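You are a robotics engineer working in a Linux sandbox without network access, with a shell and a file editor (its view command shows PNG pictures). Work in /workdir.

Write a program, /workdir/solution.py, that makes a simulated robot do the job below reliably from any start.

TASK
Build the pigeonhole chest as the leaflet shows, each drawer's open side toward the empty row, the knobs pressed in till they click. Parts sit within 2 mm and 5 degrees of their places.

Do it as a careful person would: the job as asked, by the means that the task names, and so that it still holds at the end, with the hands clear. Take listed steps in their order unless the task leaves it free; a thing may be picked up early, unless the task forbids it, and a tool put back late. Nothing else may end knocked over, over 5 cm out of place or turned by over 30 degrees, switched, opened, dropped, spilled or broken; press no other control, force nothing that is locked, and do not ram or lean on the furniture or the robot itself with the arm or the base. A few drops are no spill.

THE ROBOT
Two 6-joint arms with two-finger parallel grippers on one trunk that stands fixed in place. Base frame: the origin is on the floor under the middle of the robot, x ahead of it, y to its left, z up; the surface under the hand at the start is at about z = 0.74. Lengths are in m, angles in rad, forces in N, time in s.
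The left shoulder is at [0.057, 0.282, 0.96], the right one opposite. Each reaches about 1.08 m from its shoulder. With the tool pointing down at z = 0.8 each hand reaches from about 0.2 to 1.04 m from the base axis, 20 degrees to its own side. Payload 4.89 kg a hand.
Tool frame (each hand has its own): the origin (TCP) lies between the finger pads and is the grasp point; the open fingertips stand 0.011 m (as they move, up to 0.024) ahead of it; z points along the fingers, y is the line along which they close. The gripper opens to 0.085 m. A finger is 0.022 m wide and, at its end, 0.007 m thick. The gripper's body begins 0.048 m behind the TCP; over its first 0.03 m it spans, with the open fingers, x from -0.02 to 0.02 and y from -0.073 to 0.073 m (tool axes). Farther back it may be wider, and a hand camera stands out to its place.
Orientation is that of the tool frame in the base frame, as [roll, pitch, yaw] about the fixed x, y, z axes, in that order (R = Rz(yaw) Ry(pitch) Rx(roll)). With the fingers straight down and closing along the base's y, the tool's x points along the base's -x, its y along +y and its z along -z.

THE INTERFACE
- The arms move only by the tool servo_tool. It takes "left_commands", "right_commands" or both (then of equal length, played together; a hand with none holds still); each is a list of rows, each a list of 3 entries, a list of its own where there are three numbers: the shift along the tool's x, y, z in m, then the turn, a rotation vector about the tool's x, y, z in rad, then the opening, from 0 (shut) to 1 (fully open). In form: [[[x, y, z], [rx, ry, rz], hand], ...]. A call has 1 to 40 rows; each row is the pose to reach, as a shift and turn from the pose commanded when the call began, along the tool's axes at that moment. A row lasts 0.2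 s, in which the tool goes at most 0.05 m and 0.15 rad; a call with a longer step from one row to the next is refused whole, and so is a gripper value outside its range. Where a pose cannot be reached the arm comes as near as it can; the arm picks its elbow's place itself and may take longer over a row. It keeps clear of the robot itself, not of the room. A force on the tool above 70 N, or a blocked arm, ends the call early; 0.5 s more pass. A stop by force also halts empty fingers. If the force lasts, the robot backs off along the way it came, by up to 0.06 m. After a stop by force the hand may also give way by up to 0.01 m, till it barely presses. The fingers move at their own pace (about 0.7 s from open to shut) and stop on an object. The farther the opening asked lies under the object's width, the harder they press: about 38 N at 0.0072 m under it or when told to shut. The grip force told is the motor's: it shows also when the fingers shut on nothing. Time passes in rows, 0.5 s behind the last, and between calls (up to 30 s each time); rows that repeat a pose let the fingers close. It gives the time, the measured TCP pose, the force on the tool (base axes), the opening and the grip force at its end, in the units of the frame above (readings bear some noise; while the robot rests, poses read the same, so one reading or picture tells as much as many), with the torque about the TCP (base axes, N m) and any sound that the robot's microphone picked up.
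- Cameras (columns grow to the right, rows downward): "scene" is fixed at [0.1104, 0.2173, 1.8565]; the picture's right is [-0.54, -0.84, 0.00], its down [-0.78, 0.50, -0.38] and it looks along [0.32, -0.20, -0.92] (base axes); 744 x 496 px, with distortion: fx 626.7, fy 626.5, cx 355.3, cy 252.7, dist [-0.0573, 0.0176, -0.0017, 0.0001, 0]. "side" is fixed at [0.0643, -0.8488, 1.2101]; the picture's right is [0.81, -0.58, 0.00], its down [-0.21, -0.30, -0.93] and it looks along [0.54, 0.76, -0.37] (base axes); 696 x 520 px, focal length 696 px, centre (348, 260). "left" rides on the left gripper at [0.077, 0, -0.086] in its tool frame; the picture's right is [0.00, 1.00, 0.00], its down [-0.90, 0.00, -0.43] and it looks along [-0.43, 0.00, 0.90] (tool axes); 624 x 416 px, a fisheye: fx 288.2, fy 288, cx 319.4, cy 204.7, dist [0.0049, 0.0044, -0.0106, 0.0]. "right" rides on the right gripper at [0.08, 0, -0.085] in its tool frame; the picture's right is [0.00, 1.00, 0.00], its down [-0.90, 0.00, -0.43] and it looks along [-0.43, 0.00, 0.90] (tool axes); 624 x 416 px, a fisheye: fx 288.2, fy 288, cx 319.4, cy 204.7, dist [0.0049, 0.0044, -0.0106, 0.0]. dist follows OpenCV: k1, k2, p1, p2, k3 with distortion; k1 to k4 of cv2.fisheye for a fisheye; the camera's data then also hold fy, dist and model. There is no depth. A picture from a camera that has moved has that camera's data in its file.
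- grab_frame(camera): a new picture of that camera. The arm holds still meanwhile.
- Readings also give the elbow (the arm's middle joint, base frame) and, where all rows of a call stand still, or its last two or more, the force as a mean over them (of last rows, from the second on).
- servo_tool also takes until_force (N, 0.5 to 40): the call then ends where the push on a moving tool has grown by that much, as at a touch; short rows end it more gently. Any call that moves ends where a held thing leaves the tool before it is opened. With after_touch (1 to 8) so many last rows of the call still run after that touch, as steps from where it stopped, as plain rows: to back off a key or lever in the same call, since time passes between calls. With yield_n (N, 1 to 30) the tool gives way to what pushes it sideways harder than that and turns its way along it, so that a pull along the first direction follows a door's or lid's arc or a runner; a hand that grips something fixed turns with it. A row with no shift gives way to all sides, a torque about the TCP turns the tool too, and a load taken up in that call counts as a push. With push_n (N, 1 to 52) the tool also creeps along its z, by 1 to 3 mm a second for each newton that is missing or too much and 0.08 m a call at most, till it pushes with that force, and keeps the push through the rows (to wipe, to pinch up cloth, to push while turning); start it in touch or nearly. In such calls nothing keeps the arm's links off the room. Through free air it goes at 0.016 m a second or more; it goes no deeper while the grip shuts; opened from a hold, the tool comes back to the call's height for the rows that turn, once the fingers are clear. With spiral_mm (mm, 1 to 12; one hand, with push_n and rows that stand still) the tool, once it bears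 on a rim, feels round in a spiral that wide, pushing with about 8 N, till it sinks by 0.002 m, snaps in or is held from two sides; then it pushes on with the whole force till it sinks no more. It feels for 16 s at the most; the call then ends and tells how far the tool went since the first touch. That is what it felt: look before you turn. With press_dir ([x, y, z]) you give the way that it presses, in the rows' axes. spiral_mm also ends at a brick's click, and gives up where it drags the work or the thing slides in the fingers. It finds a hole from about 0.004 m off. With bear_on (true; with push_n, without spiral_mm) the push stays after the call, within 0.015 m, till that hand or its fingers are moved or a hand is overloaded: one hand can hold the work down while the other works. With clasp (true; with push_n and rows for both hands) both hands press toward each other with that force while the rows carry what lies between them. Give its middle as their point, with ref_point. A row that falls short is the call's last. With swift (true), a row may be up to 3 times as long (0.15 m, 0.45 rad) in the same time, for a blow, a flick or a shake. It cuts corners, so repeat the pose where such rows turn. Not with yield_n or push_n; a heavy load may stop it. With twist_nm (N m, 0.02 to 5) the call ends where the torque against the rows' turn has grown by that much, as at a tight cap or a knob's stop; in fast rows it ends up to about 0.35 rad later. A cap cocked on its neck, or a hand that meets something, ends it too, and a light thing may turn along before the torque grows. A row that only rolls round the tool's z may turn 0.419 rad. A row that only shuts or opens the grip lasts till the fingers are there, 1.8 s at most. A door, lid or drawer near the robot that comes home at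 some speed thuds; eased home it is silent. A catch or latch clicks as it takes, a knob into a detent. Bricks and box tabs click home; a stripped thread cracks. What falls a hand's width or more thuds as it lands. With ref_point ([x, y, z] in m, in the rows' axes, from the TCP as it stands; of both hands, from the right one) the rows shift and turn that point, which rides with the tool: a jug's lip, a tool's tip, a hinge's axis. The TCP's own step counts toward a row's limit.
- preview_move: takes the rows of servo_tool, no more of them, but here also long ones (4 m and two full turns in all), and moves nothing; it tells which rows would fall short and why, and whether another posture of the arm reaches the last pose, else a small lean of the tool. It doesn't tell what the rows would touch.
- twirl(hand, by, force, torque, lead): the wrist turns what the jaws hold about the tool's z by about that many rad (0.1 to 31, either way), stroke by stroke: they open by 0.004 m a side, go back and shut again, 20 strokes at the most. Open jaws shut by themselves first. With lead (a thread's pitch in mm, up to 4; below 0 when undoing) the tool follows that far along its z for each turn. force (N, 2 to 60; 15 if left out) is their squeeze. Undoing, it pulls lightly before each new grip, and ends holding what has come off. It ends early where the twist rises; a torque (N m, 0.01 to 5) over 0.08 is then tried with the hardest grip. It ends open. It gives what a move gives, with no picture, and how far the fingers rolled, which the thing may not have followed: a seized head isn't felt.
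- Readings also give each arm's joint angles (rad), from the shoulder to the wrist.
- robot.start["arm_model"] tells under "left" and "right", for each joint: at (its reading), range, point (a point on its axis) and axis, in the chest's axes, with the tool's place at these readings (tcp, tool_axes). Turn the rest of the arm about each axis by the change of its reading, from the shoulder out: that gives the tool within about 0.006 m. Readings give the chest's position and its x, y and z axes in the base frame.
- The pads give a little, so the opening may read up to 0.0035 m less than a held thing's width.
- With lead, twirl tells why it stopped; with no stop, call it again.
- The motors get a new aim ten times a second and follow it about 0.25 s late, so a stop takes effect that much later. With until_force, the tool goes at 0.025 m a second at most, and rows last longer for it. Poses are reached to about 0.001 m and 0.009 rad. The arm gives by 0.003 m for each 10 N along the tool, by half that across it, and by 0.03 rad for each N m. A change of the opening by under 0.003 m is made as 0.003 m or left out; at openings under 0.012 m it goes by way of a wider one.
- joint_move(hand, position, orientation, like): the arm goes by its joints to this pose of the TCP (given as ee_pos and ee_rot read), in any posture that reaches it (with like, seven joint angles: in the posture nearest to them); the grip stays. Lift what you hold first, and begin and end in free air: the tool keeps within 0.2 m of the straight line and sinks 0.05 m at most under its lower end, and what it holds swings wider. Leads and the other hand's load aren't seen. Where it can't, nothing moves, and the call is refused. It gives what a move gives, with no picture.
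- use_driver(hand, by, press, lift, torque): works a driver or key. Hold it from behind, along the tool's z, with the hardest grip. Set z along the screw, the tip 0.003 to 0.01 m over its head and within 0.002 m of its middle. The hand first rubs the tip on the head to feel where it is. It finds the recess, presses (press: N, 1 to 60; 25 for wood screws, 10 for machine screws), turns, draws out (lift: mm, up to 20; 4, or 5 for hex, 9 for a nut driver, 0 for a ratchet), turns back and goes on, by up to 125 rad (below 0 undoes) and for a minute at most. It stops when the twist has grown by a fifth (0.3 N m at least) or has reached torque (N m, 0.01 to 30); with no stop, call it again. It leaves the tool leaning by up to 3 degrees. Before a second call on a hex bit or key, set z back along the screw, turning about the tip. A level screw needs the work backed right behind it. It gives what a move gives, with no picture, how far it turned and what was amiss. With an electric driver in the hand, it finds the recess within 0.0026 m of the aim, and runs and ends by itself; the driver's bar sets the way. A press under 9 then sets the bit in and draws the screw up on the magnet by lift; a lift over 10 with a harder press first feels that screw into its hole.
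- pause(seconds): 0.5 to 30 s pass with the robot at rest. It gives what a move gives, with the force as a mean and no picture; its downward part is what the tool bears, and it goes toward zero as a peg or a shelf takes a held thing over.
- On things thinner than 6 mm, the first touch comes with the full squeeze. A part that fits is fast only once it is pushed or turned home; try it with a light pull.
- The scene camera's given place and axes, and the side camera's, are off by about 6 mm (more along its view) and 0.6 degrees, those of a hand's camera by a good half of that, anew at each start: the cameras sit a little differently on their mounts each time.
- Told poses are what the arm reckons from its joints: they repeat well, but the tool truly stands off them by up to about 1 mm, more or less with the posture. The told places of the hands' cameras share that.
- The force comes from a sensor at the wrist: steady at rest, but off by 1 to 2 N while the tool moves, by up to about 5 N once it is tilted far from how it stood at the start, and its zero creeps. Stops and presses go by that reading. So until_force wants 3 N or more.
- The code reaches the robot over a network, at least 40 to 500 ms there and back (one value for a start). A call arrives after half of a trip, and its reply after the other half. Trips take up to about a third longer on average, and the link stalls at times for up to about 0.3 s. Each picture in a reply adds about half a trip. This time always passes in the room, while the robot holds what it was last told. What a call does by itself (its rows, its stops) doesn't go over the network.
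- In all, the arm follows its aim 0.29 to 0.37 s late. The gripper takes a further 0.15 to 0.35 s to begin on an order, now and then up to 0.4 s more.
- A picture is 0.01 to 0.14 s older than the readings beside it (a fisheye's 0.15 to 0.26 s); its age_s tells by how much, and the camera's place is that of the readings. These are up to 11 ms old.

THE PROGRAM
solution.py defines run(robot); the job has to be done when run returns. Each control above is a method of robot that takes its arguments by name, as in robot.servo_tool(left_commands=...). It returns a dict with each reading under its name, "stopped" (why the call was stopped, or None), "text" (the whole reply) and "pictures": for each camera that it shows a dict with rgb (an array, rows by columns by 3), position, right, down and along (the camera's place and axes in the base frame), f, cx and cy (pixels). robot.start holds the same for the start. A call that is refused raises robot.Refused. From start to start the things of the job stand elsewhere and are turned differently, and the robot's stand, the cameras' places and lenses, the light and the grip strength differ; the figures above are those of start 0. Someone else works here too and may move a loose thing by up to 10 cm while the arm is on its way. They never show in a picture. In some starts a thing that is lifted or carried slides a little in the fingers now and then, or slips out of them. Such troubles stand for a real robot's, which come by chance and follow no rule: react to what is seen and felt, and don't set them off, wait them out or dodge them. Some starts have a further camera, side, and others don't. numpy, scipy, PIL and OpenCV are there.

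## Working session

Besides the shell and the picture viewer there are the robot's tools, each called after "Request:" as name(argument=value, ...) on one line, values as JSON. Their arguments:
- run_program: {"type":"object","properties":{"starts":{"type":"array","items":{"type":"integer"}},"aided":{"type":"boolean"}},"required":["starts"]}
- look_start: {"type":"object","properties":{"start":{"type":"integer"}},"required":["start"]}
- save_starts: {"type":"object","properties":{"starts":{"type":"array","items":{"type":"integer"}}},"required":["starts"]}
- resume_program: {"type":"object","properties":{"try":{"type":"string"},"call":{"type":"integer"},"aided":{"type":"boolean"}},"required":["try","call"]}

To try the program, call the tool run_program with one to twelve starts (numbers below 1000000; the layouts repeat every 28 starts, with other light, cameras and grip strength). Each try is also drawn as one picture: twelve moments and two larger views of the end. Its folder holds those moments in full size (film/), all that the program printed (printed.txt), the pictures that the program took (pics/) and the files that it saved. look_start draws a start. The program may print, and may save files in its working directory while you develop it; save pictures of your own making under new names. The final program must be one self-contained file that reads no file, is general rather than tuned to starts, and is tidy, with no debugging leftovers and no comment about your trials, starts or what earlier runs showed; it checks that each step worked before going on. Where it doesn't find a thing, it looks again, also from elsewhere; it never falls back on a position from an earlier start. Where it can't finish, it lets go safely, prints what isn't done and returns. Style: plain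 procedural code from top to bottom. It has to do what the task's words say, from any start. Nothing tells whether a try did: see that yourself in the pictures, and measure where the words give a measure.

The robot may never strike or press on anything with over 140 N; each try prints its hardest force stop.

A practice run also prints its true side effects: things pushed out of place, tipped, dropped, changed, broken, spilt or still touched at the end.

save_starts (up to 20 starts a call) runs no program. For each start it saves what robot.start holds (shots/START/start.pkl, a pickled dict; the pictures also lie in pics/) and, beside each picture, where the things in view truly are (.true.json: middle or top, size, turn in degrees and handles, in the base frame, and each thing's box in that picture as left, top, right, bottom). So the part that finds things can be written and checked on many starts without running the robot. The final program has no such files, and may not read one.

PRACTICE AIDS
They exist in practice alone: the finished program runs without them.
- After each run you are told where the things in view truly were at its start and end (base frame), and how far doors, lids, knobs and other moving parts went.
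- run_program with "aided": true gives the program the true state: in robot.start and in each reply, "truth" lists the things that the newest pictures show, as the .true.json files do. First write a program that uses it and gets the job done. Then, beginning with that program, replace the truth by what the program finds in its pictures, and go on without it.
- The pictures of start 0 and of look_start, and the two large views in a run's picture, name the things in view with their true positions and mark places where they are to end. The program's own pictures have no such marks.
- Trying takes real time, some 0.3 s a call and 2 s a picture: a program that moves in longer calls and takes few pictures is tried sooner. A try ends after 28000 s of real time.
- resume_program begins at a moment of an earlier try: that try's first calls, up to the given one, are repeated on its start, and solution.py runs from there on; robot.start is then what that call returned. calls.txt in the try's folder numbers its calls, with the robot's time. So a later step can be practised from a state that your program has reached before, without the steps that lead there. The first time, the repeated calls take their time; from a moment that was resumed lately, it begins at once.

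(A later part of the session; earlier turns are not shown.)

```bash
cd /workdir; cat src/e_scene.py; cat runs/045_start205/log.txt | head -50
```

```text
# ---------------------------------------------------------------- what is known of the room

def chest():
    """The case, and the parts that are in it."""
    return [thing("case", state["case"])] + [thing(kind, state["case"] @ T) for kind, T in state["built"]]


def around(but=None):
    """All that is known to be beside the chest."""
    return [one for one in state["fixed"] + state["loose"] if one is not but]


def forget(one):
    state["loose"] = [other for other in state["loose"] if other is not one]


@lru_cache(maxsize=200)
def gripper_points(millimetres):
    points = []
    for low, high in gripper_boxes(millimetres / 1000):
        axes = [np.linspace(a, b, int((b - a) / 0.006) + 2) for a, b in zip(low, high)]
        grid = np.stack(np.meshgrid(*axes), -1).reshape(-1, 3)
        points.append(grid[(np.isclose(grid, low) | np.isclose(grid, high)).sum(1) > 1])
    return np.vstack(points)


def room(T, width, things):
    """How far the gripper at a pose and an opening stays from the things, up to 0.05."""
    points, least = carry(T, gripper_points(round(1000 * width))), 0.05
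    for one in things:
        shape, own = SHAPES[one["kind"]], carry(inv(one["pose"]), points)
        corners = shape["boxes"].reshape(-1, 3)
        near = own[depth_in(np.array([[corners.min(0), corners.max(0)]]), own) > -least]
        if len(near):
            edges = carry(inv(T) @ one["pose"], shape["edges"][:, :3])
            least = min(least, -depth_in(shape["boxes"], near).max(), -depth_in(gripper_boxes(width), edges).max())
    return least


def lowest(T, width):
    return carry(T, gripper_points(round(1000 * width)))[:, 2].min()


# ---------------------------------------------------------------- getting about and looking

SAFE_HEIGHT = 0.925
PARK = {"left": tool((0.42, 0.57, 1.08), 0.3), "right": tool((0.42, -0.57, 1.08), -0.3)}
PARKED = {hand: arm_balls(hand, PARK[hand]) for hand in HANDS}


def other_hand(hand):
    return HANDS[hand == "left"]


def passes(hand, T, things):
    """Whether an arm that holds a knob at a pose stays well clear of the table and the things."""
    balls, width = arm_balls(hand, T)[:49], state["load"]["width"]
    free = min((-depth_in(SHAPES[one["kind"]]["boxes"], carry(inv(one["pose"]), balls[:, :3])) - balls[:, 3]).min()
               for one in things)
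    return free > 0.02 and lowest(T, width) > TABLE + 0.05 and room(T, width, things) > 0.035


def kept_low(hand, way):
    """The poses, lowered toward what lies under them: a knob that falls from low down does not bounce far."""
    things, drops = chest() + around(), np.zeros(len(way))
    for k, T in enumerate(way):
        while passes(hand, raised(T, -drops[k] - 0.02), things):
            drops[k] += 0.02
    return [raised(T, -drop) for T, drop in zip(way, minimum_filter1d(drops, 3))]


def route(hand, goal):
    """Poses that lead to a goal over everything on the table and round the easel."""
    start = state["aim"][hand]
    if np.abs(twist(inv(start) @ goal)[3:]).max() < 0.1 and gap(start, goal) < 0.012:
        return [goal]
    ends = [within_reach(hand, raised(T, max(SAFE_HEIGHT - T[2, 3], 0))) for T in (start, goal)]
    for easel in [one for one in state["fixed"] if one["kind"] == "easel"]:
        if min(room(T, FULL_OPENING, [easel]) for T in line(hand, *ends)) < 0.03:
            front = easel["pose"][0, 3] - 0.05
            ends[1:1] = [pose((min(front - T[0, 3], 0), 0, 0)) @ T for T in ends]
    way = [ends[0]] + [within_reach(hand, T) for A, B in zip(ends, ends[1:]) for T in line(hand, A, B)]
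    if state["load"] and state["load"]["hand"] == hand and state["to do"][0][0] == "knob":
        way = kept_low(hand, way)
    return way + [goal]


def fly(hand, goal):
    """Goes to a pose unless the other arm is in the way. Returns why it did not get there, or None."""
    way, other = route(hand, goal), arm_balls(other_hand(hand), state["aim"][other_hand(hand)])
    if min(apart(hand, T, other) for T in way) < min(0.015, apart(hand, state["aim"][hand], other) - 0.005):
        note("NO WAY", hand, twist(state["aim"][hand]), twist(goal))
        return "the other arm is in the way"
    return move(hand, *way, rest=2)


def park(hand):
    return fly(hand, PARK[hand]) if gap(state["aim"][hand], PARK[hand]) > 0.02 else None


def travel(hand, goal):
    """Parks the other hand and goes to a pose. Returns why it did not get there, or None."""
    if park(other_hand(hand)):
        park(hand)
        park(other_hand(hand))
    return fly(hand, goal)


def look(hand):
    picture = state["robot"].grab_frame(camera=hand)["pictures"][hand]
    return make_view(hand, picture, {h: (measured(h), float(reading(h, "grip_width"))) for h in HANDS})


def look_at(hand, place, height, yaw=None, lean=0.0):
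    """A picture from so high over a place, which then shows above the fingers."""
    place = np.array(place[:3], float)
    T = tool((0, 0, 0), heading(hand, place) if yaw is None else yaw, lean)
    ray = T[:3, :3] @ (-np.sin(0.19), 0, np.cos(0.19))
    T[:3, 3] = place + ray * height / ray[2] - T[:3, :3] @ state["mount"][hand][:3, 3]
    T = within_reach(hand, T)
    while room(T, state["grip"][hand], state["fixed"]) < 0.02 or lowest(T, state["grip"][hand]) < 0.85:
        T = within_reach(hand, raised(T, 0.01))
    travel(hand, T)
    return look(hand)


def nearer_hand(place):
    return "left" if place[1] > 0 else "right"


def levelled(T, like=None):
    """A pose flat on the table; of the two half turns, the one nearer to another pose."""
    yaw = yaw_of(T) if like is None else yaw_of(like) + wrap(2 * (yaw_of(T) - yaw_of(like))) / 2
    return flat(T[0, 3], T[1, 3], TABLE, yaw)


LOOSELY = (0.02, 0.02, 0.01, 0.03, 0.03, 0.05)


def spot_case(view, guess):
    """The case as one picture shows it, even through a camera that sits askew, and how sure that is."""
    T, _ = fit([view], [thing("case", guess)], [], (0.016, 0.016, 0.012, 0, 0, 0), LOOSELY)
    return fit([view], [thing("case", T)], [], np.zeros(6), LOOSELY)


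def quarter_turns(poses):
    return [T @ flat(0, 0, 0, yaw) for T in poses for yaw in (0, np.pi / 2)]


def calibrate(hand):
    """Finds the case, and from four pictures of it how the camera really sits on the hand."""
    for centre in ((0.62, 0.0), (0.52, 0.1), (0.72, -0.1), (0.62, 0.0)):
        view = look_at(hand, (*centre, TABLE), 0.5, 0.0, -0.2)
        spots = [spot_case(view, T) for T in quarter_turns(sightings(view, "case", TABLE, centre, 0.25, 4))]
        case, quality = max(spots + [(None, 0.0)], key=lambda spot: spot[1])
        if quality < 0.5:
            continue
        case = levelled(case)
        views = [look_at(hand, raised(case, 0.076)[:3, 3], height, heading(hand, case[:3, 3]) + yaw, lean)
                 for yaw, lean, height in ((0, 0.2, 0.28), (1.5, 0, 0.22), (0, -0.4, 0.23), (-1.5, 0, 0.22))]
        spots = [spot_case(view, case) for view in views]
        if min(quality for _, quality in spots) < 0.5:
            continue
        corners = np.array([(x, y, 0.076) for x in (-0.1, 0.1) for y in (-0.1, 0.1)])
        seen = [carry(inv(eye(view)) @ T, corners) for view, (T, _) in zip(views, spots)]
        spread = np.array([0.006] * 3 + [0.01] * 3 + [0.02, 0.02, 0.05])

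        def posed(x, view):
            return inv(view["told"] @ pose(x[:3], x[3:6])) @ case @ flat(x[6], x[7], 0, x[8])

        def misses(x):
            expected = np.array([carry(posed(x, view), corners) for view in views])
            return np.r_[np.ravel(expected - seen) / 5e-4, x / spread]

        x = least_squares(misses, np.zeros(9), x_scale=spread, loss="soft_l1").x
        if np.abs(misses(x)[:-9]).max() > 6:
            continue
        state["mount_error"][hand] = pose(x[:3], x[3:6])
        state["case"] = case @ flat(x[6], x[7], 0, x[8])
        x, _ = polish([(view, outline(view, chest(), [])) for view in views], posed, x, spread, (3, 2, 2))
        state["mount_error"][hand] = pose(x[:3], x[3:6])
        return views
    raise GiveUp("the case was not found")


CLOSELY = (0.005, 0.005, 0.001, 0.003, 0.003, 0.03)


def see_case(view, in_the_way=()):
    """The case's pose as this very picture has it, or None if it is no longer near where it was."""
    T, quality = fit([view], chest(), around() + list(in_the_way), (0.004, 0.004, 0, 0, 0, 0.03), CLOSELY)
    note("case", quality, twist(inv(state["case"]) @ T))
    return T if quality > 0.42 else None


def find_case(hand):
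    """Looks at the case from above and finds it anew if it has been moved. Returns the picture and the case in it."""
    last = state["case"]
    for yaw, height in ((0, 0.24), (1.2, 0.3), (-1.2, 0.36)):
        view = look_at(hand, raised(last, 0.076)[:3, 3], height, heading(hand, last[:3, 3]) + yaw)
        fits = [fit([view], chest(), around(), (0.004, 0.004, 0, 0, 0, 0.03), CLOSELY)]
        for T in quarter_turns(sightings(view, "case", TABLE, last[:3, 3], 0.15, 5)) if fits[0][1] < 0.65 else ():
            state["case"] = levelled(T, last)
            fits.append(fit([view], chest(), [], (0.006, 0.006, 0, 0, 0, 0.03), CLOSELY))
        T, quality = max(fits, key=lambda f: f[1])
        note("find case", quality, twist(inv(last) @ T))
        state["case"] = levelled(T) if quality > 0.5 else last
        if quality > 0.5:
            return view, T
    raise GiveUp("the case was lost from sight")


def find_boards(views):
    """The block, the rack beside it and the boards that stand in the rack, if the pictures show them."""
    best = (0.45, [])
    for block, side, view in product(search(views, "block", chest() + around(), count=2)[:1], (0, np.pi), views):
        rack = levelled(block["pose"]) @ flat(0, 0, 0, side) @ pose((0, 0.16, 0))
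        boards = [thing(kind, rack @ T) for kind, T in zip(("shelf", "shelf", "upright", "upright"), RACK_SLOTS)]
        T, quality = fit([view], boards, chest() + [block], (0.015, 0.015, 0, 0, 0, 0.03), RESTING)
        quality *= min(len(outline(view, boards, chest())) / len(outline(view, boards, [], whole=True)) / 0.7, 1)
        if quality > best[0] and gap(eye(view), rack) < 0.3:
            shift = T @ inv(boards[0]["pose"])
            best = (quality, [block, thing("rack", rack)] + [thing(one["kind"], shift @ one["pose"]) for one in boards])
    return best[1]


def covered(views, easel):
    """The share of the lower half of an easel's face where the pictures show something other than the table."""
    face = carry(easel["pose"], [(0.156 * t, y, 0.252 * t + 0.004)
                                 for t in (0.05, 0.2, 0.35, 0.5) for y in np.linspace(-0.2, 0.2, 15)])
    red = np.concatenate([(colours(view, face) @ REDNESS - view["table_red"])[in_sight(view, face, chest())]
                          for view in views])
    return (red > 0.05).sum() / max(len(red), 1)


def find_easel(views):
    """The easel that holds the leaflet behind the case, if the pictures show it."""
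    found = [judge(view, thing("easel", T), chest()) for view in views
             for T in sightings(view, "easel", TABLE, state["case"][:3, 3] + (0.2, 0, 0), 0.2, 3)]
    found = [settle(views, one, chest()) for one in found if one["merit"] > 0.25]
    return sorted(found, key=lambda one: -one["quality"] * covered(views, one) ** 2)[:1]


def find_table(views):
    """The edges of the table top, as half planes."""
    bare = False
    for view in views:
        red, seen, points = from_above(view, view["red"], TABLE, (0.6, 0.0), 0.75, 0.005)
        near = np.linalg.norm(points[..., :2] - eye(view)[:2, 3], axis=2) < 0.35
        bare = bare | (near & (seen > 0) & (np.abs(cv2.medianBlur(red, 3) - view["table_red"]) < 0.04))
    _, labels = cv2.connectedComponents(cv2.medianBlur(bare.astype(np.uint8), 7))
    sizes = np.bincount(labels.ravel())[1:]
    return ConvexHull(points[np.isin(labels, 1 + np.nonzero(sizes > 0.1 * sizes.max())[0])][:, :2]).equations


def inside_table(points):
    """How far points lie within the edges of the table."""
    return -(points[:, :2] @ state["table"][:, :2].T + state["table"][:, 2]).max(1)


def overview(hand, yaw=0.0):
    """Four pictures that cover a hand's half of the table."""
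    (x, y), side = state["case"][:2, 3], 1 if hand == "left" else -1
    return [look_at(hand, (x + dx, y / 2 + side * dy, TABLE), height, side * yaw, -0.2)
            for dx, dy, height in ((-0.13, 0.08, 0.36), (-0.1, 0.36, 0.38), (0.14, 0.38, 0.38), (0.14, 0.13, 0.32))]


NUMBER = {"shelf": 2, "upright": 2, "strip": 2, "drawer": 6, "knob": 6}
BOARDS, SCATTERED = ("shelf", "upright"), ("drawer", "strip", "knob")
TRIED = {"drawer": 12, "knob": 25, "knob on its head": 10}    # how many sightings in a picture are looked into


def of_kind(kind):
    return [one for one in state["loose"] if name(one) == kind]


def shapes_of(kind):
    return [shape for shape in SHAPES if shape.split()[0] == kind]


def still_wanted(kind):
    return NUMBER[kind] - sum(built == kind for built, _ in state["built"])


def unaccounted(kind):
    """Whether a part of a kind is neither in the chest nor surely seen elsewhere."""
    return sum(one.get("merit", 1) > 0.55 for one in of_kind(kind)) < still_wanted(kind)


def take_stock(views, kinds=SCATTERED, fallen=True):
    """Brings the list of loose parts up to date with new pictures."""
    for kind in kinds:
        others = chest() + [one for one in around() if name(one) != kind]
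        if kind in BOARDS:
            slots = [state["fixed"][-1]["pose"] @ T for T in RACK_SLOTS]
            found = [judge(view, thing(kind, T), others) for view in views for T in slots]
        else:
            found = [one for shape in (shapes_of(kind) if fallen else [kind])
                     for one in search(views, shape, others, count=TRIED.get(shape, 6))
                     if inside_table(one["pose"][None, :3, 3])[0] > -0.05]
        for one in of_kind(kind):
            again = [judge(view, one, chest() + around(one)) for view in views if gap(eye(view), one["pose"]) < 0.24]
            found += [seen for seen in again if seen["showing"] > 0.7] or [one]
            forget(one)
        if still_wanted(kind): note("stock", kind, still_wanted(kind), *["%.2f%s(%.0f,%.0f)" % (f["merit"], f["kind"].partition("its")[2], *1000 * f["pose"][:2, 3]) for f in distinct(found)[:still_wanted(kind) + 2]])
        state["loose"] += distinct(found)[:still_wanted(kind)]


def survey():
    """Looks the table over with both hands and notes all that is on it."""
    views = []
    for hand in HANDS[::-1]:
        views += calibrate(hand)[:1] + overview(hand)
    state["table"] = np.vstack([find_table(views), (1, 0, -state["case"][0, 3] - 0.36)])
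    state["fixed"] = find_easel(views)
    for yaw in (1.2, -1.2, 0.0):
        found = find_boards(views)
        if found:
            state["fixed"] += found[:2]
            state["loose"] += found[2:]
            return take_stock(views, fallen=False)
        views = overview("left", yaw) + overview("right", yaw)
    raise GiveUp("the boards were not found")


def look_on_top(kind):
    """Searches the tops of the chest, the block and the rack for a part that has fallen there."""
    for base in [one for one in chest() + state["fixed"] if one["kind"] in TOPS]:
        place = np.r_[base["pose"][:2, 3], TOPS[base["kind"]]]
        hand, others = nearer_hand(place), chest() + [one for one in around() if name(one) != kind]
        views = [look_at(hand, place, 0.22, heading(hand, place) + yaw) for yaw in (-0.8, 0.8)]
        found = [settle(views, one, others) for shape in shapes_of(kind)
                 for one in search(views, shape, others, place, 0.11, 8, place[2])]
        for one in found:
            singly = np.mean([judge(view, one, others, 0.001)["merit"] for view in views])
            one["merit"] = 0.15 + (one["quality"] + singly) / 2
        note("on top", base["kind"], *["%.2f%s(%.0f,%.0f)" % (f["merit"], f["kind"].partition("its")[2], *1000 * f["pose"][:2, 3]) for f in found])
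        holes = [state["case"] @ slots[0] for wanted, slots in state["to do"] if wanted == "knob"]
        found = [one for one in found    # a knob in its hole looks like one on its head
                 if one["kind"] not in STANDING or all(gap(one["pose"], hole) > 0.01 for hole in holes)]
        found = [one for one in found if one["merit"] > (0.56 if base["kind"] == "case" else 0.44)
                 and distance_to([base], one["pose"][None, :3, 3])[0] < 0 and overlap(one, others) < 0.004]
        parts = distinct(of_kind(kind) + found)[:still_wanted(kind)]
        state["loose"] = [one for one in state["loose"] if name(one) != kind] + parts
        if not unaccounted(kind):
            return


def look_again(kind, place, turn_number):
    """New pictures, from other sides each time: of a place, and of everything while a part is unaccounted for."""
    yaw = (0.0, 1.2, -1.2, 0.6, -0.6)[turn_number % 5]
    hand = nearer_hand(state["case"][:3, 3] if place is None else place)
    kinds = [kind] + [other for other in SCATTERED if other != kind]
    views = [find_case(hand)[0]]
    if place is not None:
        views += [look_at(hand, place, 0.28, heading(hand, place) + yaw + more) for more in (-0.7, 0.7)]
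    take_stock(views, kinds)
    if turn_number % 3 == 2 or unaccounted(kind):
        take_stock(overview("left", yaw) + overview("right", yaw), kinds)
    if kind in SCATTERED and unaccounted(kind):
        look_on_top(kind)


def openness(view, drawer):
    """How much the side of a drawer that faces the camera looks hollow: dark between two bright wall edges."""
    y = 0.0245 * np.sign((inv(drawer["pose"]) @ eye(view))[1, 3])

    def brightness(xs, zs):
        points = carry(drawer["pose"], [(x / 1000, y, z / 1000) for x in xs for z in zs])
        return colours(view, points).mean(1)[in_sight(view, points, chest() + around(drawer))]

    walls, middle = brightness((-25, 25), range(34, 55, 2)), brightness(range(-20, 21, 4), range(44, 57, 2))
    if len(walls) < 8 or len(middle) < 30:
        return None
    return np.median(walls) - np.median(middle) + brightness(range(-25, 26, 2), range(34, 57, 2)).std()


def face_drawer(drawer):
    """Looks at a drawer's sides and turns its pose so that the open one is toward its -y."""
    hand, scores = nearer_hand(drawer["pose"][:3, 3]), {}
    place = raised(drawer["pose"], 0.05)[:3, 3]
    ahead = heading(hand, place)
    for side in sorted((1, -1), key=lambda s: abs(wrap(yaw_of(drawer["pose"]) + s * np.pi / 2 - ahead))):
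        facing = wrap(yaw_of(drawer["pose"]) + side * np.pi / 2 - ahead)
        outward = abs(facing) < 2.0
        view = look_at(hand, place, 0.16, ahead + facing + np.pi * (not outward), 0.5 if outward else -0.9)
        seen = settle([view], drawer, chest() + around(drawer), 0.006)
        if seen["quality"] < 0.5 or abs(wrap(yaw_of(seen["pose"]) - yaw_of(drawer["pose"]))) > 0.5:
            raise Mishap("the drawer is not as it was seen before")
        drawer["pose"] = seen["pose"]
        score = openness(view, drawer)
        note("openness", side, outward, seen["quality"], score)
        scores[side] = 0.45 if score is None else score
        if abs(scores[side] - 0.45) > 0.2:
            break
    if sum(side * (score - 0.45) for side, score in scores.items()) < 0:
        drawer["pose"] = drawer["pose"] @ flat(0, 0, 0, np.pi)
    drawer["faced"] = True
  80 v16 GIVEUP the case was not found 
```

```bash
cd /workdir; cat src/a_head.py src/b_move.py src/c_shapes.py
```

```text
"""Builds the pigeonhole chest: shelves, uprights, edge strips, drawers, knobs."""
from functools import lru_cache
from itertools import islice, product

import cv2
import numpy as np
from scipy.ndimage import gaussian_filter1d, minimum_filter1d
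from scipy.optimize import least_squares
from scipy.spatial import ConvexHull
from scipy.spatial.transform import Rotation

TABLE = 0.74
UP = np.array([0.0, 0.0, 1.0])
QUARTERS = np.arange(4) * np.pi / 2
HANDS = ("left", "right")
SHOULDER = {"left": np.array([0.06, 0.42, 0.96]), "right": np.array([0.06, -0.42, 0.96])}
FULL_OPENING = 0.085

state = {}


class GiveUp(Exception):
    """The job cannot go on."""


class Mishap(Exception):
    """A step went wrong, and can be tried again after a new look."""


class Rethink(Exception):
    """A close look calls for another plan."""


# ---------------------------------------------------------------- poses (4 x 4 matrices)

def turn(vector):
    return Rotation.from_rotvec(vector).as_matrix()


def pose(place=(0, 0, 0), vector=(0, 0, 0)):
    T = np.eye(4)
    T[:3, :3], T[:3, 3] = turn(vector), place
    return T


def flat(x, y, z, yaw=0.0):
    return pose((x, y, z), (0, 0, yaw))


def inv(T):
    return np.linalg.inv(T)


def carry(T, points):
    return np.asarray(points, float) @ T[:3, :3].T + T[:3, 3]


def twist(T):
    """The six numbers that pose() makes T of."""
    return np.r_[T[:3, 3], Rotation.from_matrix(T[:3, :3]).as_rotvec()]


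def yaw_of(T):
    """The turn about the vertical, told by the y axis, which suits a leaning hand as well."""
    return np.arctan2(-T[0, 1], T[1, 1])


def wrap(angle):
    return (angle + np.pi) % (2 * np.pi) - np.pi


def gap(A, B):
    """The level distance between two poses."""
    return np.linalg.norm(A[:2, 3] - B[:2, 3])


def level_frame(T):
    return flat(*T[:3, 3], yaw_of(T))


def raised(T, dz):
    return pose((0, 0, dz)) @ T


def half_turns(T):
    return [T, T @ flat(0, 0, 0, np.pi)]


def tool(place, yaw, lean=0.0):
    """A hand pointing down, its camera looking toward yaw; a lean above 0 swings the fingers that way."""
    return pose(place, (0, 0, yaw)) @ pose(vector=(0, np.pi - lean, 0))


# ---------------------------------------------------------------- moving

def take_readings(reply):
    state["read"] = reply
    state["heard"] += reply["text"].partition("heard:")[2].partition("\n")[0]
    return reply


def reading(hand, what):
    return np.array(state["read"][hand + "_" + what], float)


def measured(hand):
    T = pose(reading(hand, "ee_pos"))
    T[:3, :3] = Rotation.from_euler("xyz", reading(hand, "ee_rot")).as_matrix()
    return T


def heading(hand, place):
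    """The direction of the arm's plane when the wrist stands over a place."""
    dx, dy = place[:2] - SHOULDER[hand][:2]
    side = np.arcsin(min(0.133 / np.hypot(dx, dy), 1.0))
    return np.arctan2(dy, dx) + (side if hand == "left" else -side)


def wrist_of(T):
    return T[:3, 3] - 0.242 * T[:3, 2]


def wrist_turn(hand, T):
    """About how far the last joint stands from the middle of its range."""
    return wrap(yaw_of(T) - heading(hand, wrist_of(T)))


def first_wrist_joint(hand, T):
    a = heading(hand, wrist_of(T))
    across = np.array([-np.sin(a), np.cos(a), 0.0])
    axis = np.cross(T[:3, 2], across)
    return wrist_of(T) - 0.1 * axis / np.linalg.norm(axis) + across * (0.133 if hand == "left" else -0.133)


def slack(hand, T):
    """How much reach the arm has left at a pose, in m."""
    return 0.817 - np.linalg.norm(first_wrist_joint(hand, T) - SHOULDER[hand])


def reachable(hand, T):
    """Whether the arm is neither stretched out nor folded up at a pose, nor its last joint at an end."""
    unfolded = np.linalg.norm((first_wrist_joint(hand, T) - SHOULDER[hand])[:2]) > 0.17
    return unfolded and slack(hand, T) > 0.012 and abs(wrist_turn(hand, T)) < 2.85


def arm_balls(hand, T):
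    """Balls along the arm when the tool is at a pose: the middle and the radius of each."""
    shoulder, joint, a = SHOULDER[hand], first_wrist_joint(hand, T), heading(hand, wrist_of(T))
    inward = 0.135 * np.array([np.sin(a), -np.cos(a), 0.0]) * (1 if hand == "left" else -1)
    span = np.linalg.norm(joint - shoulder)
    bend = np.arccos(min((0.425 ** 2 - 0.392 ** 2 + span ** 2) / (2 * 0.425 * span), 1.0))
    elbow = shoulder + turn(bend * np.array([np.sin(a), -np.cos(a), 0.0])) @ (joint - shoulder) * 0.425 / span
    chain = [shoulder, shoulder + inward, elbow + inward, elbow, joint, joint + inward, wrist_of(T)]
    chain += list(carry(T, [(0, 0, -0.1), (0.08, 0, -0.1), (0, 0, -0.07), (0, 0, 0.01)]))
    balls = np.c_[chain, (0.08, 0.085, 0.075, 0.07, 0.06, 0.06, 0.06, 0.055, 0.035, 0.07, 0.03)]
    return np.linspace(balls[:-1], balls[1:], 7).reshape(-1, 4)


def apart(hand, T, other):
    """How far an arm at a pose stays from the other arm's balls."""
    own = arm_balls(hand, T)
    return (np.linalg.norm(own[:, None, :3] - other[:, :3], axis=2) - own[:, 3:] - other[:, 3]).min()


def within_reach(hand, T):
    """The pose, drawn toward the shoulder or pushed away from it as far as it has to be."""
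    for _ in range(6):
        a = heading(hand, wrist_of(T))
        ahead = np.array([np.cos(a), np.sin(a), 0.0])
        near = (first_wrist_joint(hand, T) - SHOULDER[hand]) @ ahead
        T = pose(ahead * (max(0.16 - near, 0) - max(0.015 - slack(hand, T), 0))) @ T
    return T


def leaned_to_reach(hand, T):
    """The pose, leaned outward about the grasp point as far as it has to be."""
    a = heading(hand, T[:3, 3])
    for _ in range(30):
        if slack(hand, T) > 0.011:
            break
        T = T.copy()
        T[:3, :3] = turn(0.02 * np.array([np.sin(a), -np.cos(a), 0.0])) @ T[:3, :3]
    return T


def line(hand, A, B, step=0.04):
    """Poses from A to B, turning the way round that the last joint allows."""
    yaws = [heading(hand, wrist_of(T)) + wrist_turn(hand, T) for T in (A, B)]
    if gap(A, B) < 0.02 and abs(wrap(yaws[1] - yaws[0])) < 0.3:
        yaws[1] = yaws[0] + wrap(yaws[1] - yaws[0])
    rest = [turn((0, 0, -yaw)) @ T[:3, :3] for yaw, T in zip(yaws, (A, B))]
    swing = Rotation.from_matrix(rest[0].T @ rest[1]).as_rotvec()
    angle = np.hypot(yaws[1] - yaws[0], np.linalg.norm(swing))
    count = int(max(np.linalg.norm(B[:3, 3] - A[:3, 3]) / step, angle / min(0.11, 10 * step))) + 1
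    poses = []
    for t in np.arange(1, count + 1) / count:
        T = pose(A[:3, 3] + t * (B[:3, 3] - A[:3, 3]), (0, 0, yaws[0] + t * (yaws[1] - yaws[0])))
        T[:3, :3] = T[:3, :3] @ rest[0] @ turn(t * swing)
        poses.append(T)
    return poses


def play(hand, poses, touching=False, **options):
    """Sends poses as rows. Returns why the arm stopped early, or None. An arm that touches may stand off its aim."""
    for first in range(0, len(poses), 40):
        back = inv(state["aim"][hand])
        part = poses[first:first + 40]
        rows = [twist(back @ T) for T in part]
        rows = [[row[:3].tolist(), row[3:].tolist(), state["grip"][hand] / FULL_OPENING] for row in rows]
        reply = take_readings(state["robot"].servo_tool(**{hand + "_commands": rows}, **options))
        now = measured(hand)
        off = np.abs(twist(inv(now) @ part[-1]))
        drifted = not touching and (off[:3].max() > 0.0015 or off[3:].max() > 0.012)
        short = "out of reach" in reply["text"]
        state["aim"][hand] = now if reply["stopped"] or drifted or short or "push_n" in options else part[-1]
        if reply["stopped"] or (short and off[:3].max() > 0.004):
            return reply["stopped"] or "out of reach"
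    return None


def move(hand, *goals, step=0.04, rest=0, **options):
    """Straight lines through the goals, then so many rows at rest."""
    poses, last = [], state["aim"][hand]
    for goal in goals:
        goal = leaned_to_reach(hand, goal)
        poses += line(hand, last, goal, step)
        last = goal
    return play(hand, poses + [last] * rest, **options)


def set_grip(hand, width):
    """Asks for an opening, waits for the fingers and returns the opening they have."""
    state["grip"][hand] = float(np.clip(width, 0.0, FULL_OPENING))
    play(hand, [state["aim"][hand]] * 3, touching=True)
    return float(reading(hand, "grip_width"))


def fingertip(width):
    """How far the fingertips stand ahead of the grasp point at an opening."""
    return np.sqrt(0.0572 ** 2 - (width / 2 - 0.0062) ** 2) - 0.0328


# ---------------------------------------------------------------- shapes (given in mm, kept in m)

def box(x, y, z):
    """Low and high corner; a single number is a half width."""
    return np.array([a if isinstance(a, tuple) else (-a, a) for a in (x, y, z)], float).T / 1000


def edge(a, b, spacing=3.0):
    """Points along an edge, each with the edge's direction."""
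    a, b = np.array(a, float), np.array(b, float)
    length = np.linalg.norm(b - a)
    count = max(int(length / spacing), 1)
    t = (np.arange(count)[:, None] + 1) / (count + 1)
    return np.hstack([(a + t * (b - a)) / 1000, np.tile((b - a) / length, (count, 1))])


def frame(x, y, z, spacing=3.0):
    corners = [(-x, -y, z), (x, -y, z), (x, y, z), (-x, y, z)]
    return [edge(corners[k - 1], corners[k], spacing) for k in range(4)]


def posts(x, y, low, high, spacing=5.0):
    return [edge((i * x, j * y, low), (i * x, j * y, high), spacing) for i in (-1, 1) for j in (-1, 1)]


def ring(x, y, z, radius, count=12):
    a = np.arange(count) * 2 * np.pi / count
    points = np.c_[x + radius * np.cos(a), y + radius * np.sin(a), z + 0 * a] / 1000
    return np.c_[points, np.sin(a), -np.cos(a), 0 * a]


def depth_in(boxes, points):
    """How deep points lie in the nearest box; below 0 outside."""
    q = np.abs(points[:, None] - boxes.mean(1)) - (boxes[:, 1] - boxes[:, 0]) / 2
    return -(np.linalg.norm(np.maximum(q, 0), axis=2) + np.minimum(q.max(2), 0)).min(1)


def case_shape():
    boxes = [box(108, 99, (0, 6)), box(108, (86, 99), (0, 76)), box((95, 108), 99, (0, 76))]
    boxes += [box(x, (81, 86), (0, 76)) for x in (27.5, (34.5, 108), (-108, -34.5))]
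    boxes += [box((90, 95), y, (0, 76)) for y in (24.5, (31.5, 99), (-99, -31.5))]
    boxes += [box((x - 3, x + 3), (87, 93), (76, 85)) for x in (-75, 75)]
    edges = frame(108, 99, 76, 4.0) + posts(108, 99, 0, 76)
    for s in (-1, 1):
        edges += [edge((a, s * 81, 76), (b, s * 81, 76), 4.0) for a, b in ((-90, -34.5), (-27.5, 27.5), (34.5, 90))]
        edges += [edge((s * 90, a, 76), (s * 90, b, 76), 4.0) for a, b in ((-81, -31.5), (-24.5, 24.5), (31.5, 81))]
    for side in (-3.5, 3.5):
        edges += posts(31 + side, 81, 30, 76, 8.0) + posts(90, 28 + side, 30, 76, 8.0)
    return boxes + [-b[::-1] * (1, 1, -1) for b in boxes], edges


def board_shape(half, slot, slot_z):
    solid_z = (0, 35) if slot_z[0] else (35, 70)
    spans = ((-half, -slot - 3.5), (3.5 - slot, slot - 3.5), (slot + 3.5, half))
    boxes = [box(half, 3, solid_z)] + [box(x, 3, (0, 70)) for x in spans]
    edges = []
    for a, b in spans if slot_z[0] else [(-half, half)]:
        edges += [e + ((a + b) / 2000, 0, 0, 0, 0, 0) for e in frame((b - a) / 2, 3, 70, 2.0)]
    for a, b in [(-half, half)] if slot_z[0] else spans:
        edges += [edge((a, y, 0), (b, y, 0), 3.0) for y in (-3, 3)]
    return boxes, edges + posts(half, 3, 0, 70) + posts(slot - 3.5, 3, *slot_z) + posts(slot + 3.5, 3, *slot_z)


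def strip_shape():
    edges = frame(108, 9, 10) + frame(108, 9, 0, 6.0) + [ring(x, 0, 10, 3.6) for x in (-75, 75)]
    return [box(108, 9, (0, 10))], edges


def edgewise_shape():
    """A strip that stands on its edge."""
    return [box(108, 5, (0, 18))], frame(108, 5, 18) + frame(108, 5, 0, 6.0)


def drawer_shape():
    edges = frame(27.5, 24.5, 70) + frame(27.5, 24.5, 62) + posts(27.5, 24.5, 2, 70) + [ring(0, 0, 70, 4.2)]
    return [box(27.5, 24.5, (0, 70))], edges


def lying_shape(half_width, height):
    """A drawer that lies with its front toward x."""
    plate = [edge((27, half_width, height), (27, -half_width, height))] + posts(27, half_width, 2, height)[2:]
    return [box(35, half_width, (0, height))], frame(35, half_width, height) + posts(35, half_width, 2, height) + plate


def overturned_shape():
    """A drawer that stands on its front."""
    return [box(24.5, 27.5, (0, 70))], frame(24.5, 27.5, 70) + frame(24.5, 27.5, 8) + posts(24.5, 27.5, 2, 70)


def block_shape():
    holes = [ring(x, y, 14, 4.5) for x in (-48, 0, 48) for y in (-24, 24)]
    return [box(75, 45, (0, 14))], frame(75, 45, 14) + holes


def rack_shape():
    return [box(55, 85, (0, 25))], [edge((-55, y, 25), (55, y, 25)) for y in (-85, 85)]


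def easel_shape():
    """The leaflet on its stand: the origin is the middle of its foot, and it leans back along x."""
    boxes = [box((k * 15.7, 192), 213, (0, k * 25.2 + 25.2)) for k in range(10)]
    sides = [edge((-1, y, 2), (156, y, 254), 10) for y in (-210, 210)]
    return boxes, [edge((-1, 210, 2), (-1, -210, 2), 6)] + sides


KNOB_PROFILE = np.array([(-7, 0), (-7, 7), (-4, 10), (4, 10), (9, 5), (15, 7), (15, 4), (22, 4), (22, 0)]) / 1000


def knob_shape():
    """The origin is the middle of the head; x points to the peg. The edges are its outline from above."""
    corners = [(1000 * u, -1000 * r, 0) for u, r in KNOB_PROFILE[1:-1]]
    corners += [(u, -r, 0) for u, r, _ in corners[::-1]]
    boxes = [box((-7, 4), 7, 7), box((4, 15), 4, 4), box((15, 22), 2.8, 2.8)]
    return boxes, [edge(corners[k - 1], corners[k], 1.5) for k in range(len(corners))]


def headstand_shape():
    """A knob that stands on its head."""
    rims = [ring(0, 0, z, radius, 4 * radius) * (1, 1, 1, -1, -1, 1) for z, radius in ((11, 10), (22, 7), (29, 4))]
    return [box(7, 7, (0, 11)), box(4.9, 4.9, (11, 22)), box(2.8, 2.8, (22, 29))], rims


def finish(boxes, edges):
    """A shape. Its mark, by which it is searched for, are the level edges as high as the first one."""
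    edges = np.vstack(edges)
    mark = edges[(np.abs(edges[:, 2] - edges[0, 2]) < 1e-6) & (edges[:, 5] == 0)]
    return {"boxes": np.array([np.sort(b, axis=0) for b in boxes]), "edges": edges, "mark": mark}


SHAPES = {
    "case": finish(*case_shape()),
    "shelf": finish(*board_shape(94, 31, (35, 70))),
    "upright": finish(*board_shape(85, 28, (0, 35))),
    "strip": finish(*strip_shape()),
    "strip on its edge": finish(*edgewise_shape()),
    "drawer": finish(*drawer_shape()),
    "drawer on its back": finish(*lying_shape(27.5, 49)),
    "drawer on its side": finish(*lying_shape(24.5, 55)),
    "drawer on its front": finish(*overturned_shape()),
    "knob": finish(*knob_shape()),
    "knob on its head": finish(*headstand_shape()),
    "block": finish(*block_shape()),
    "rack": finish(*rack_shape()),
    "easel": finish(*easel_shape()),
}


def gripper_boxes(width):
    """The gripper at an opening, in the tool frame."""
    g, tip = 500 * width, 1000 * fingertip(width)
    knuckle = 62 + 11 * width / FULL_OPENING
    side = [box(11, (g, g + 8), (tip - 6, tip)), box(11, (g, g + 13), (tip - 44, tip - 6)),
            box(14, (g, g + 31), (tip - 56, tip - 44)), box(20, (g / 2 + 4, g + 20), (tip - 66, tip - 46)),
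            box(15, (g / 2 + 4, (g + 31 + knuckle) / 2), (tip - 72, tip - 56)),
            box(20, (g / 4 + 4, knuckle), (-100, tip - 72))]
    body = [box(20, 38, (-100, -63)), box(38, 38, (-160, -90)),
            box((60, 97), 22, (-118, -80)), box((-58, -30), 22, (-110, -78))]
    return np.array(side + [np.sort(b * (1, -1, 1), axis=0) for b in side] + body)
```

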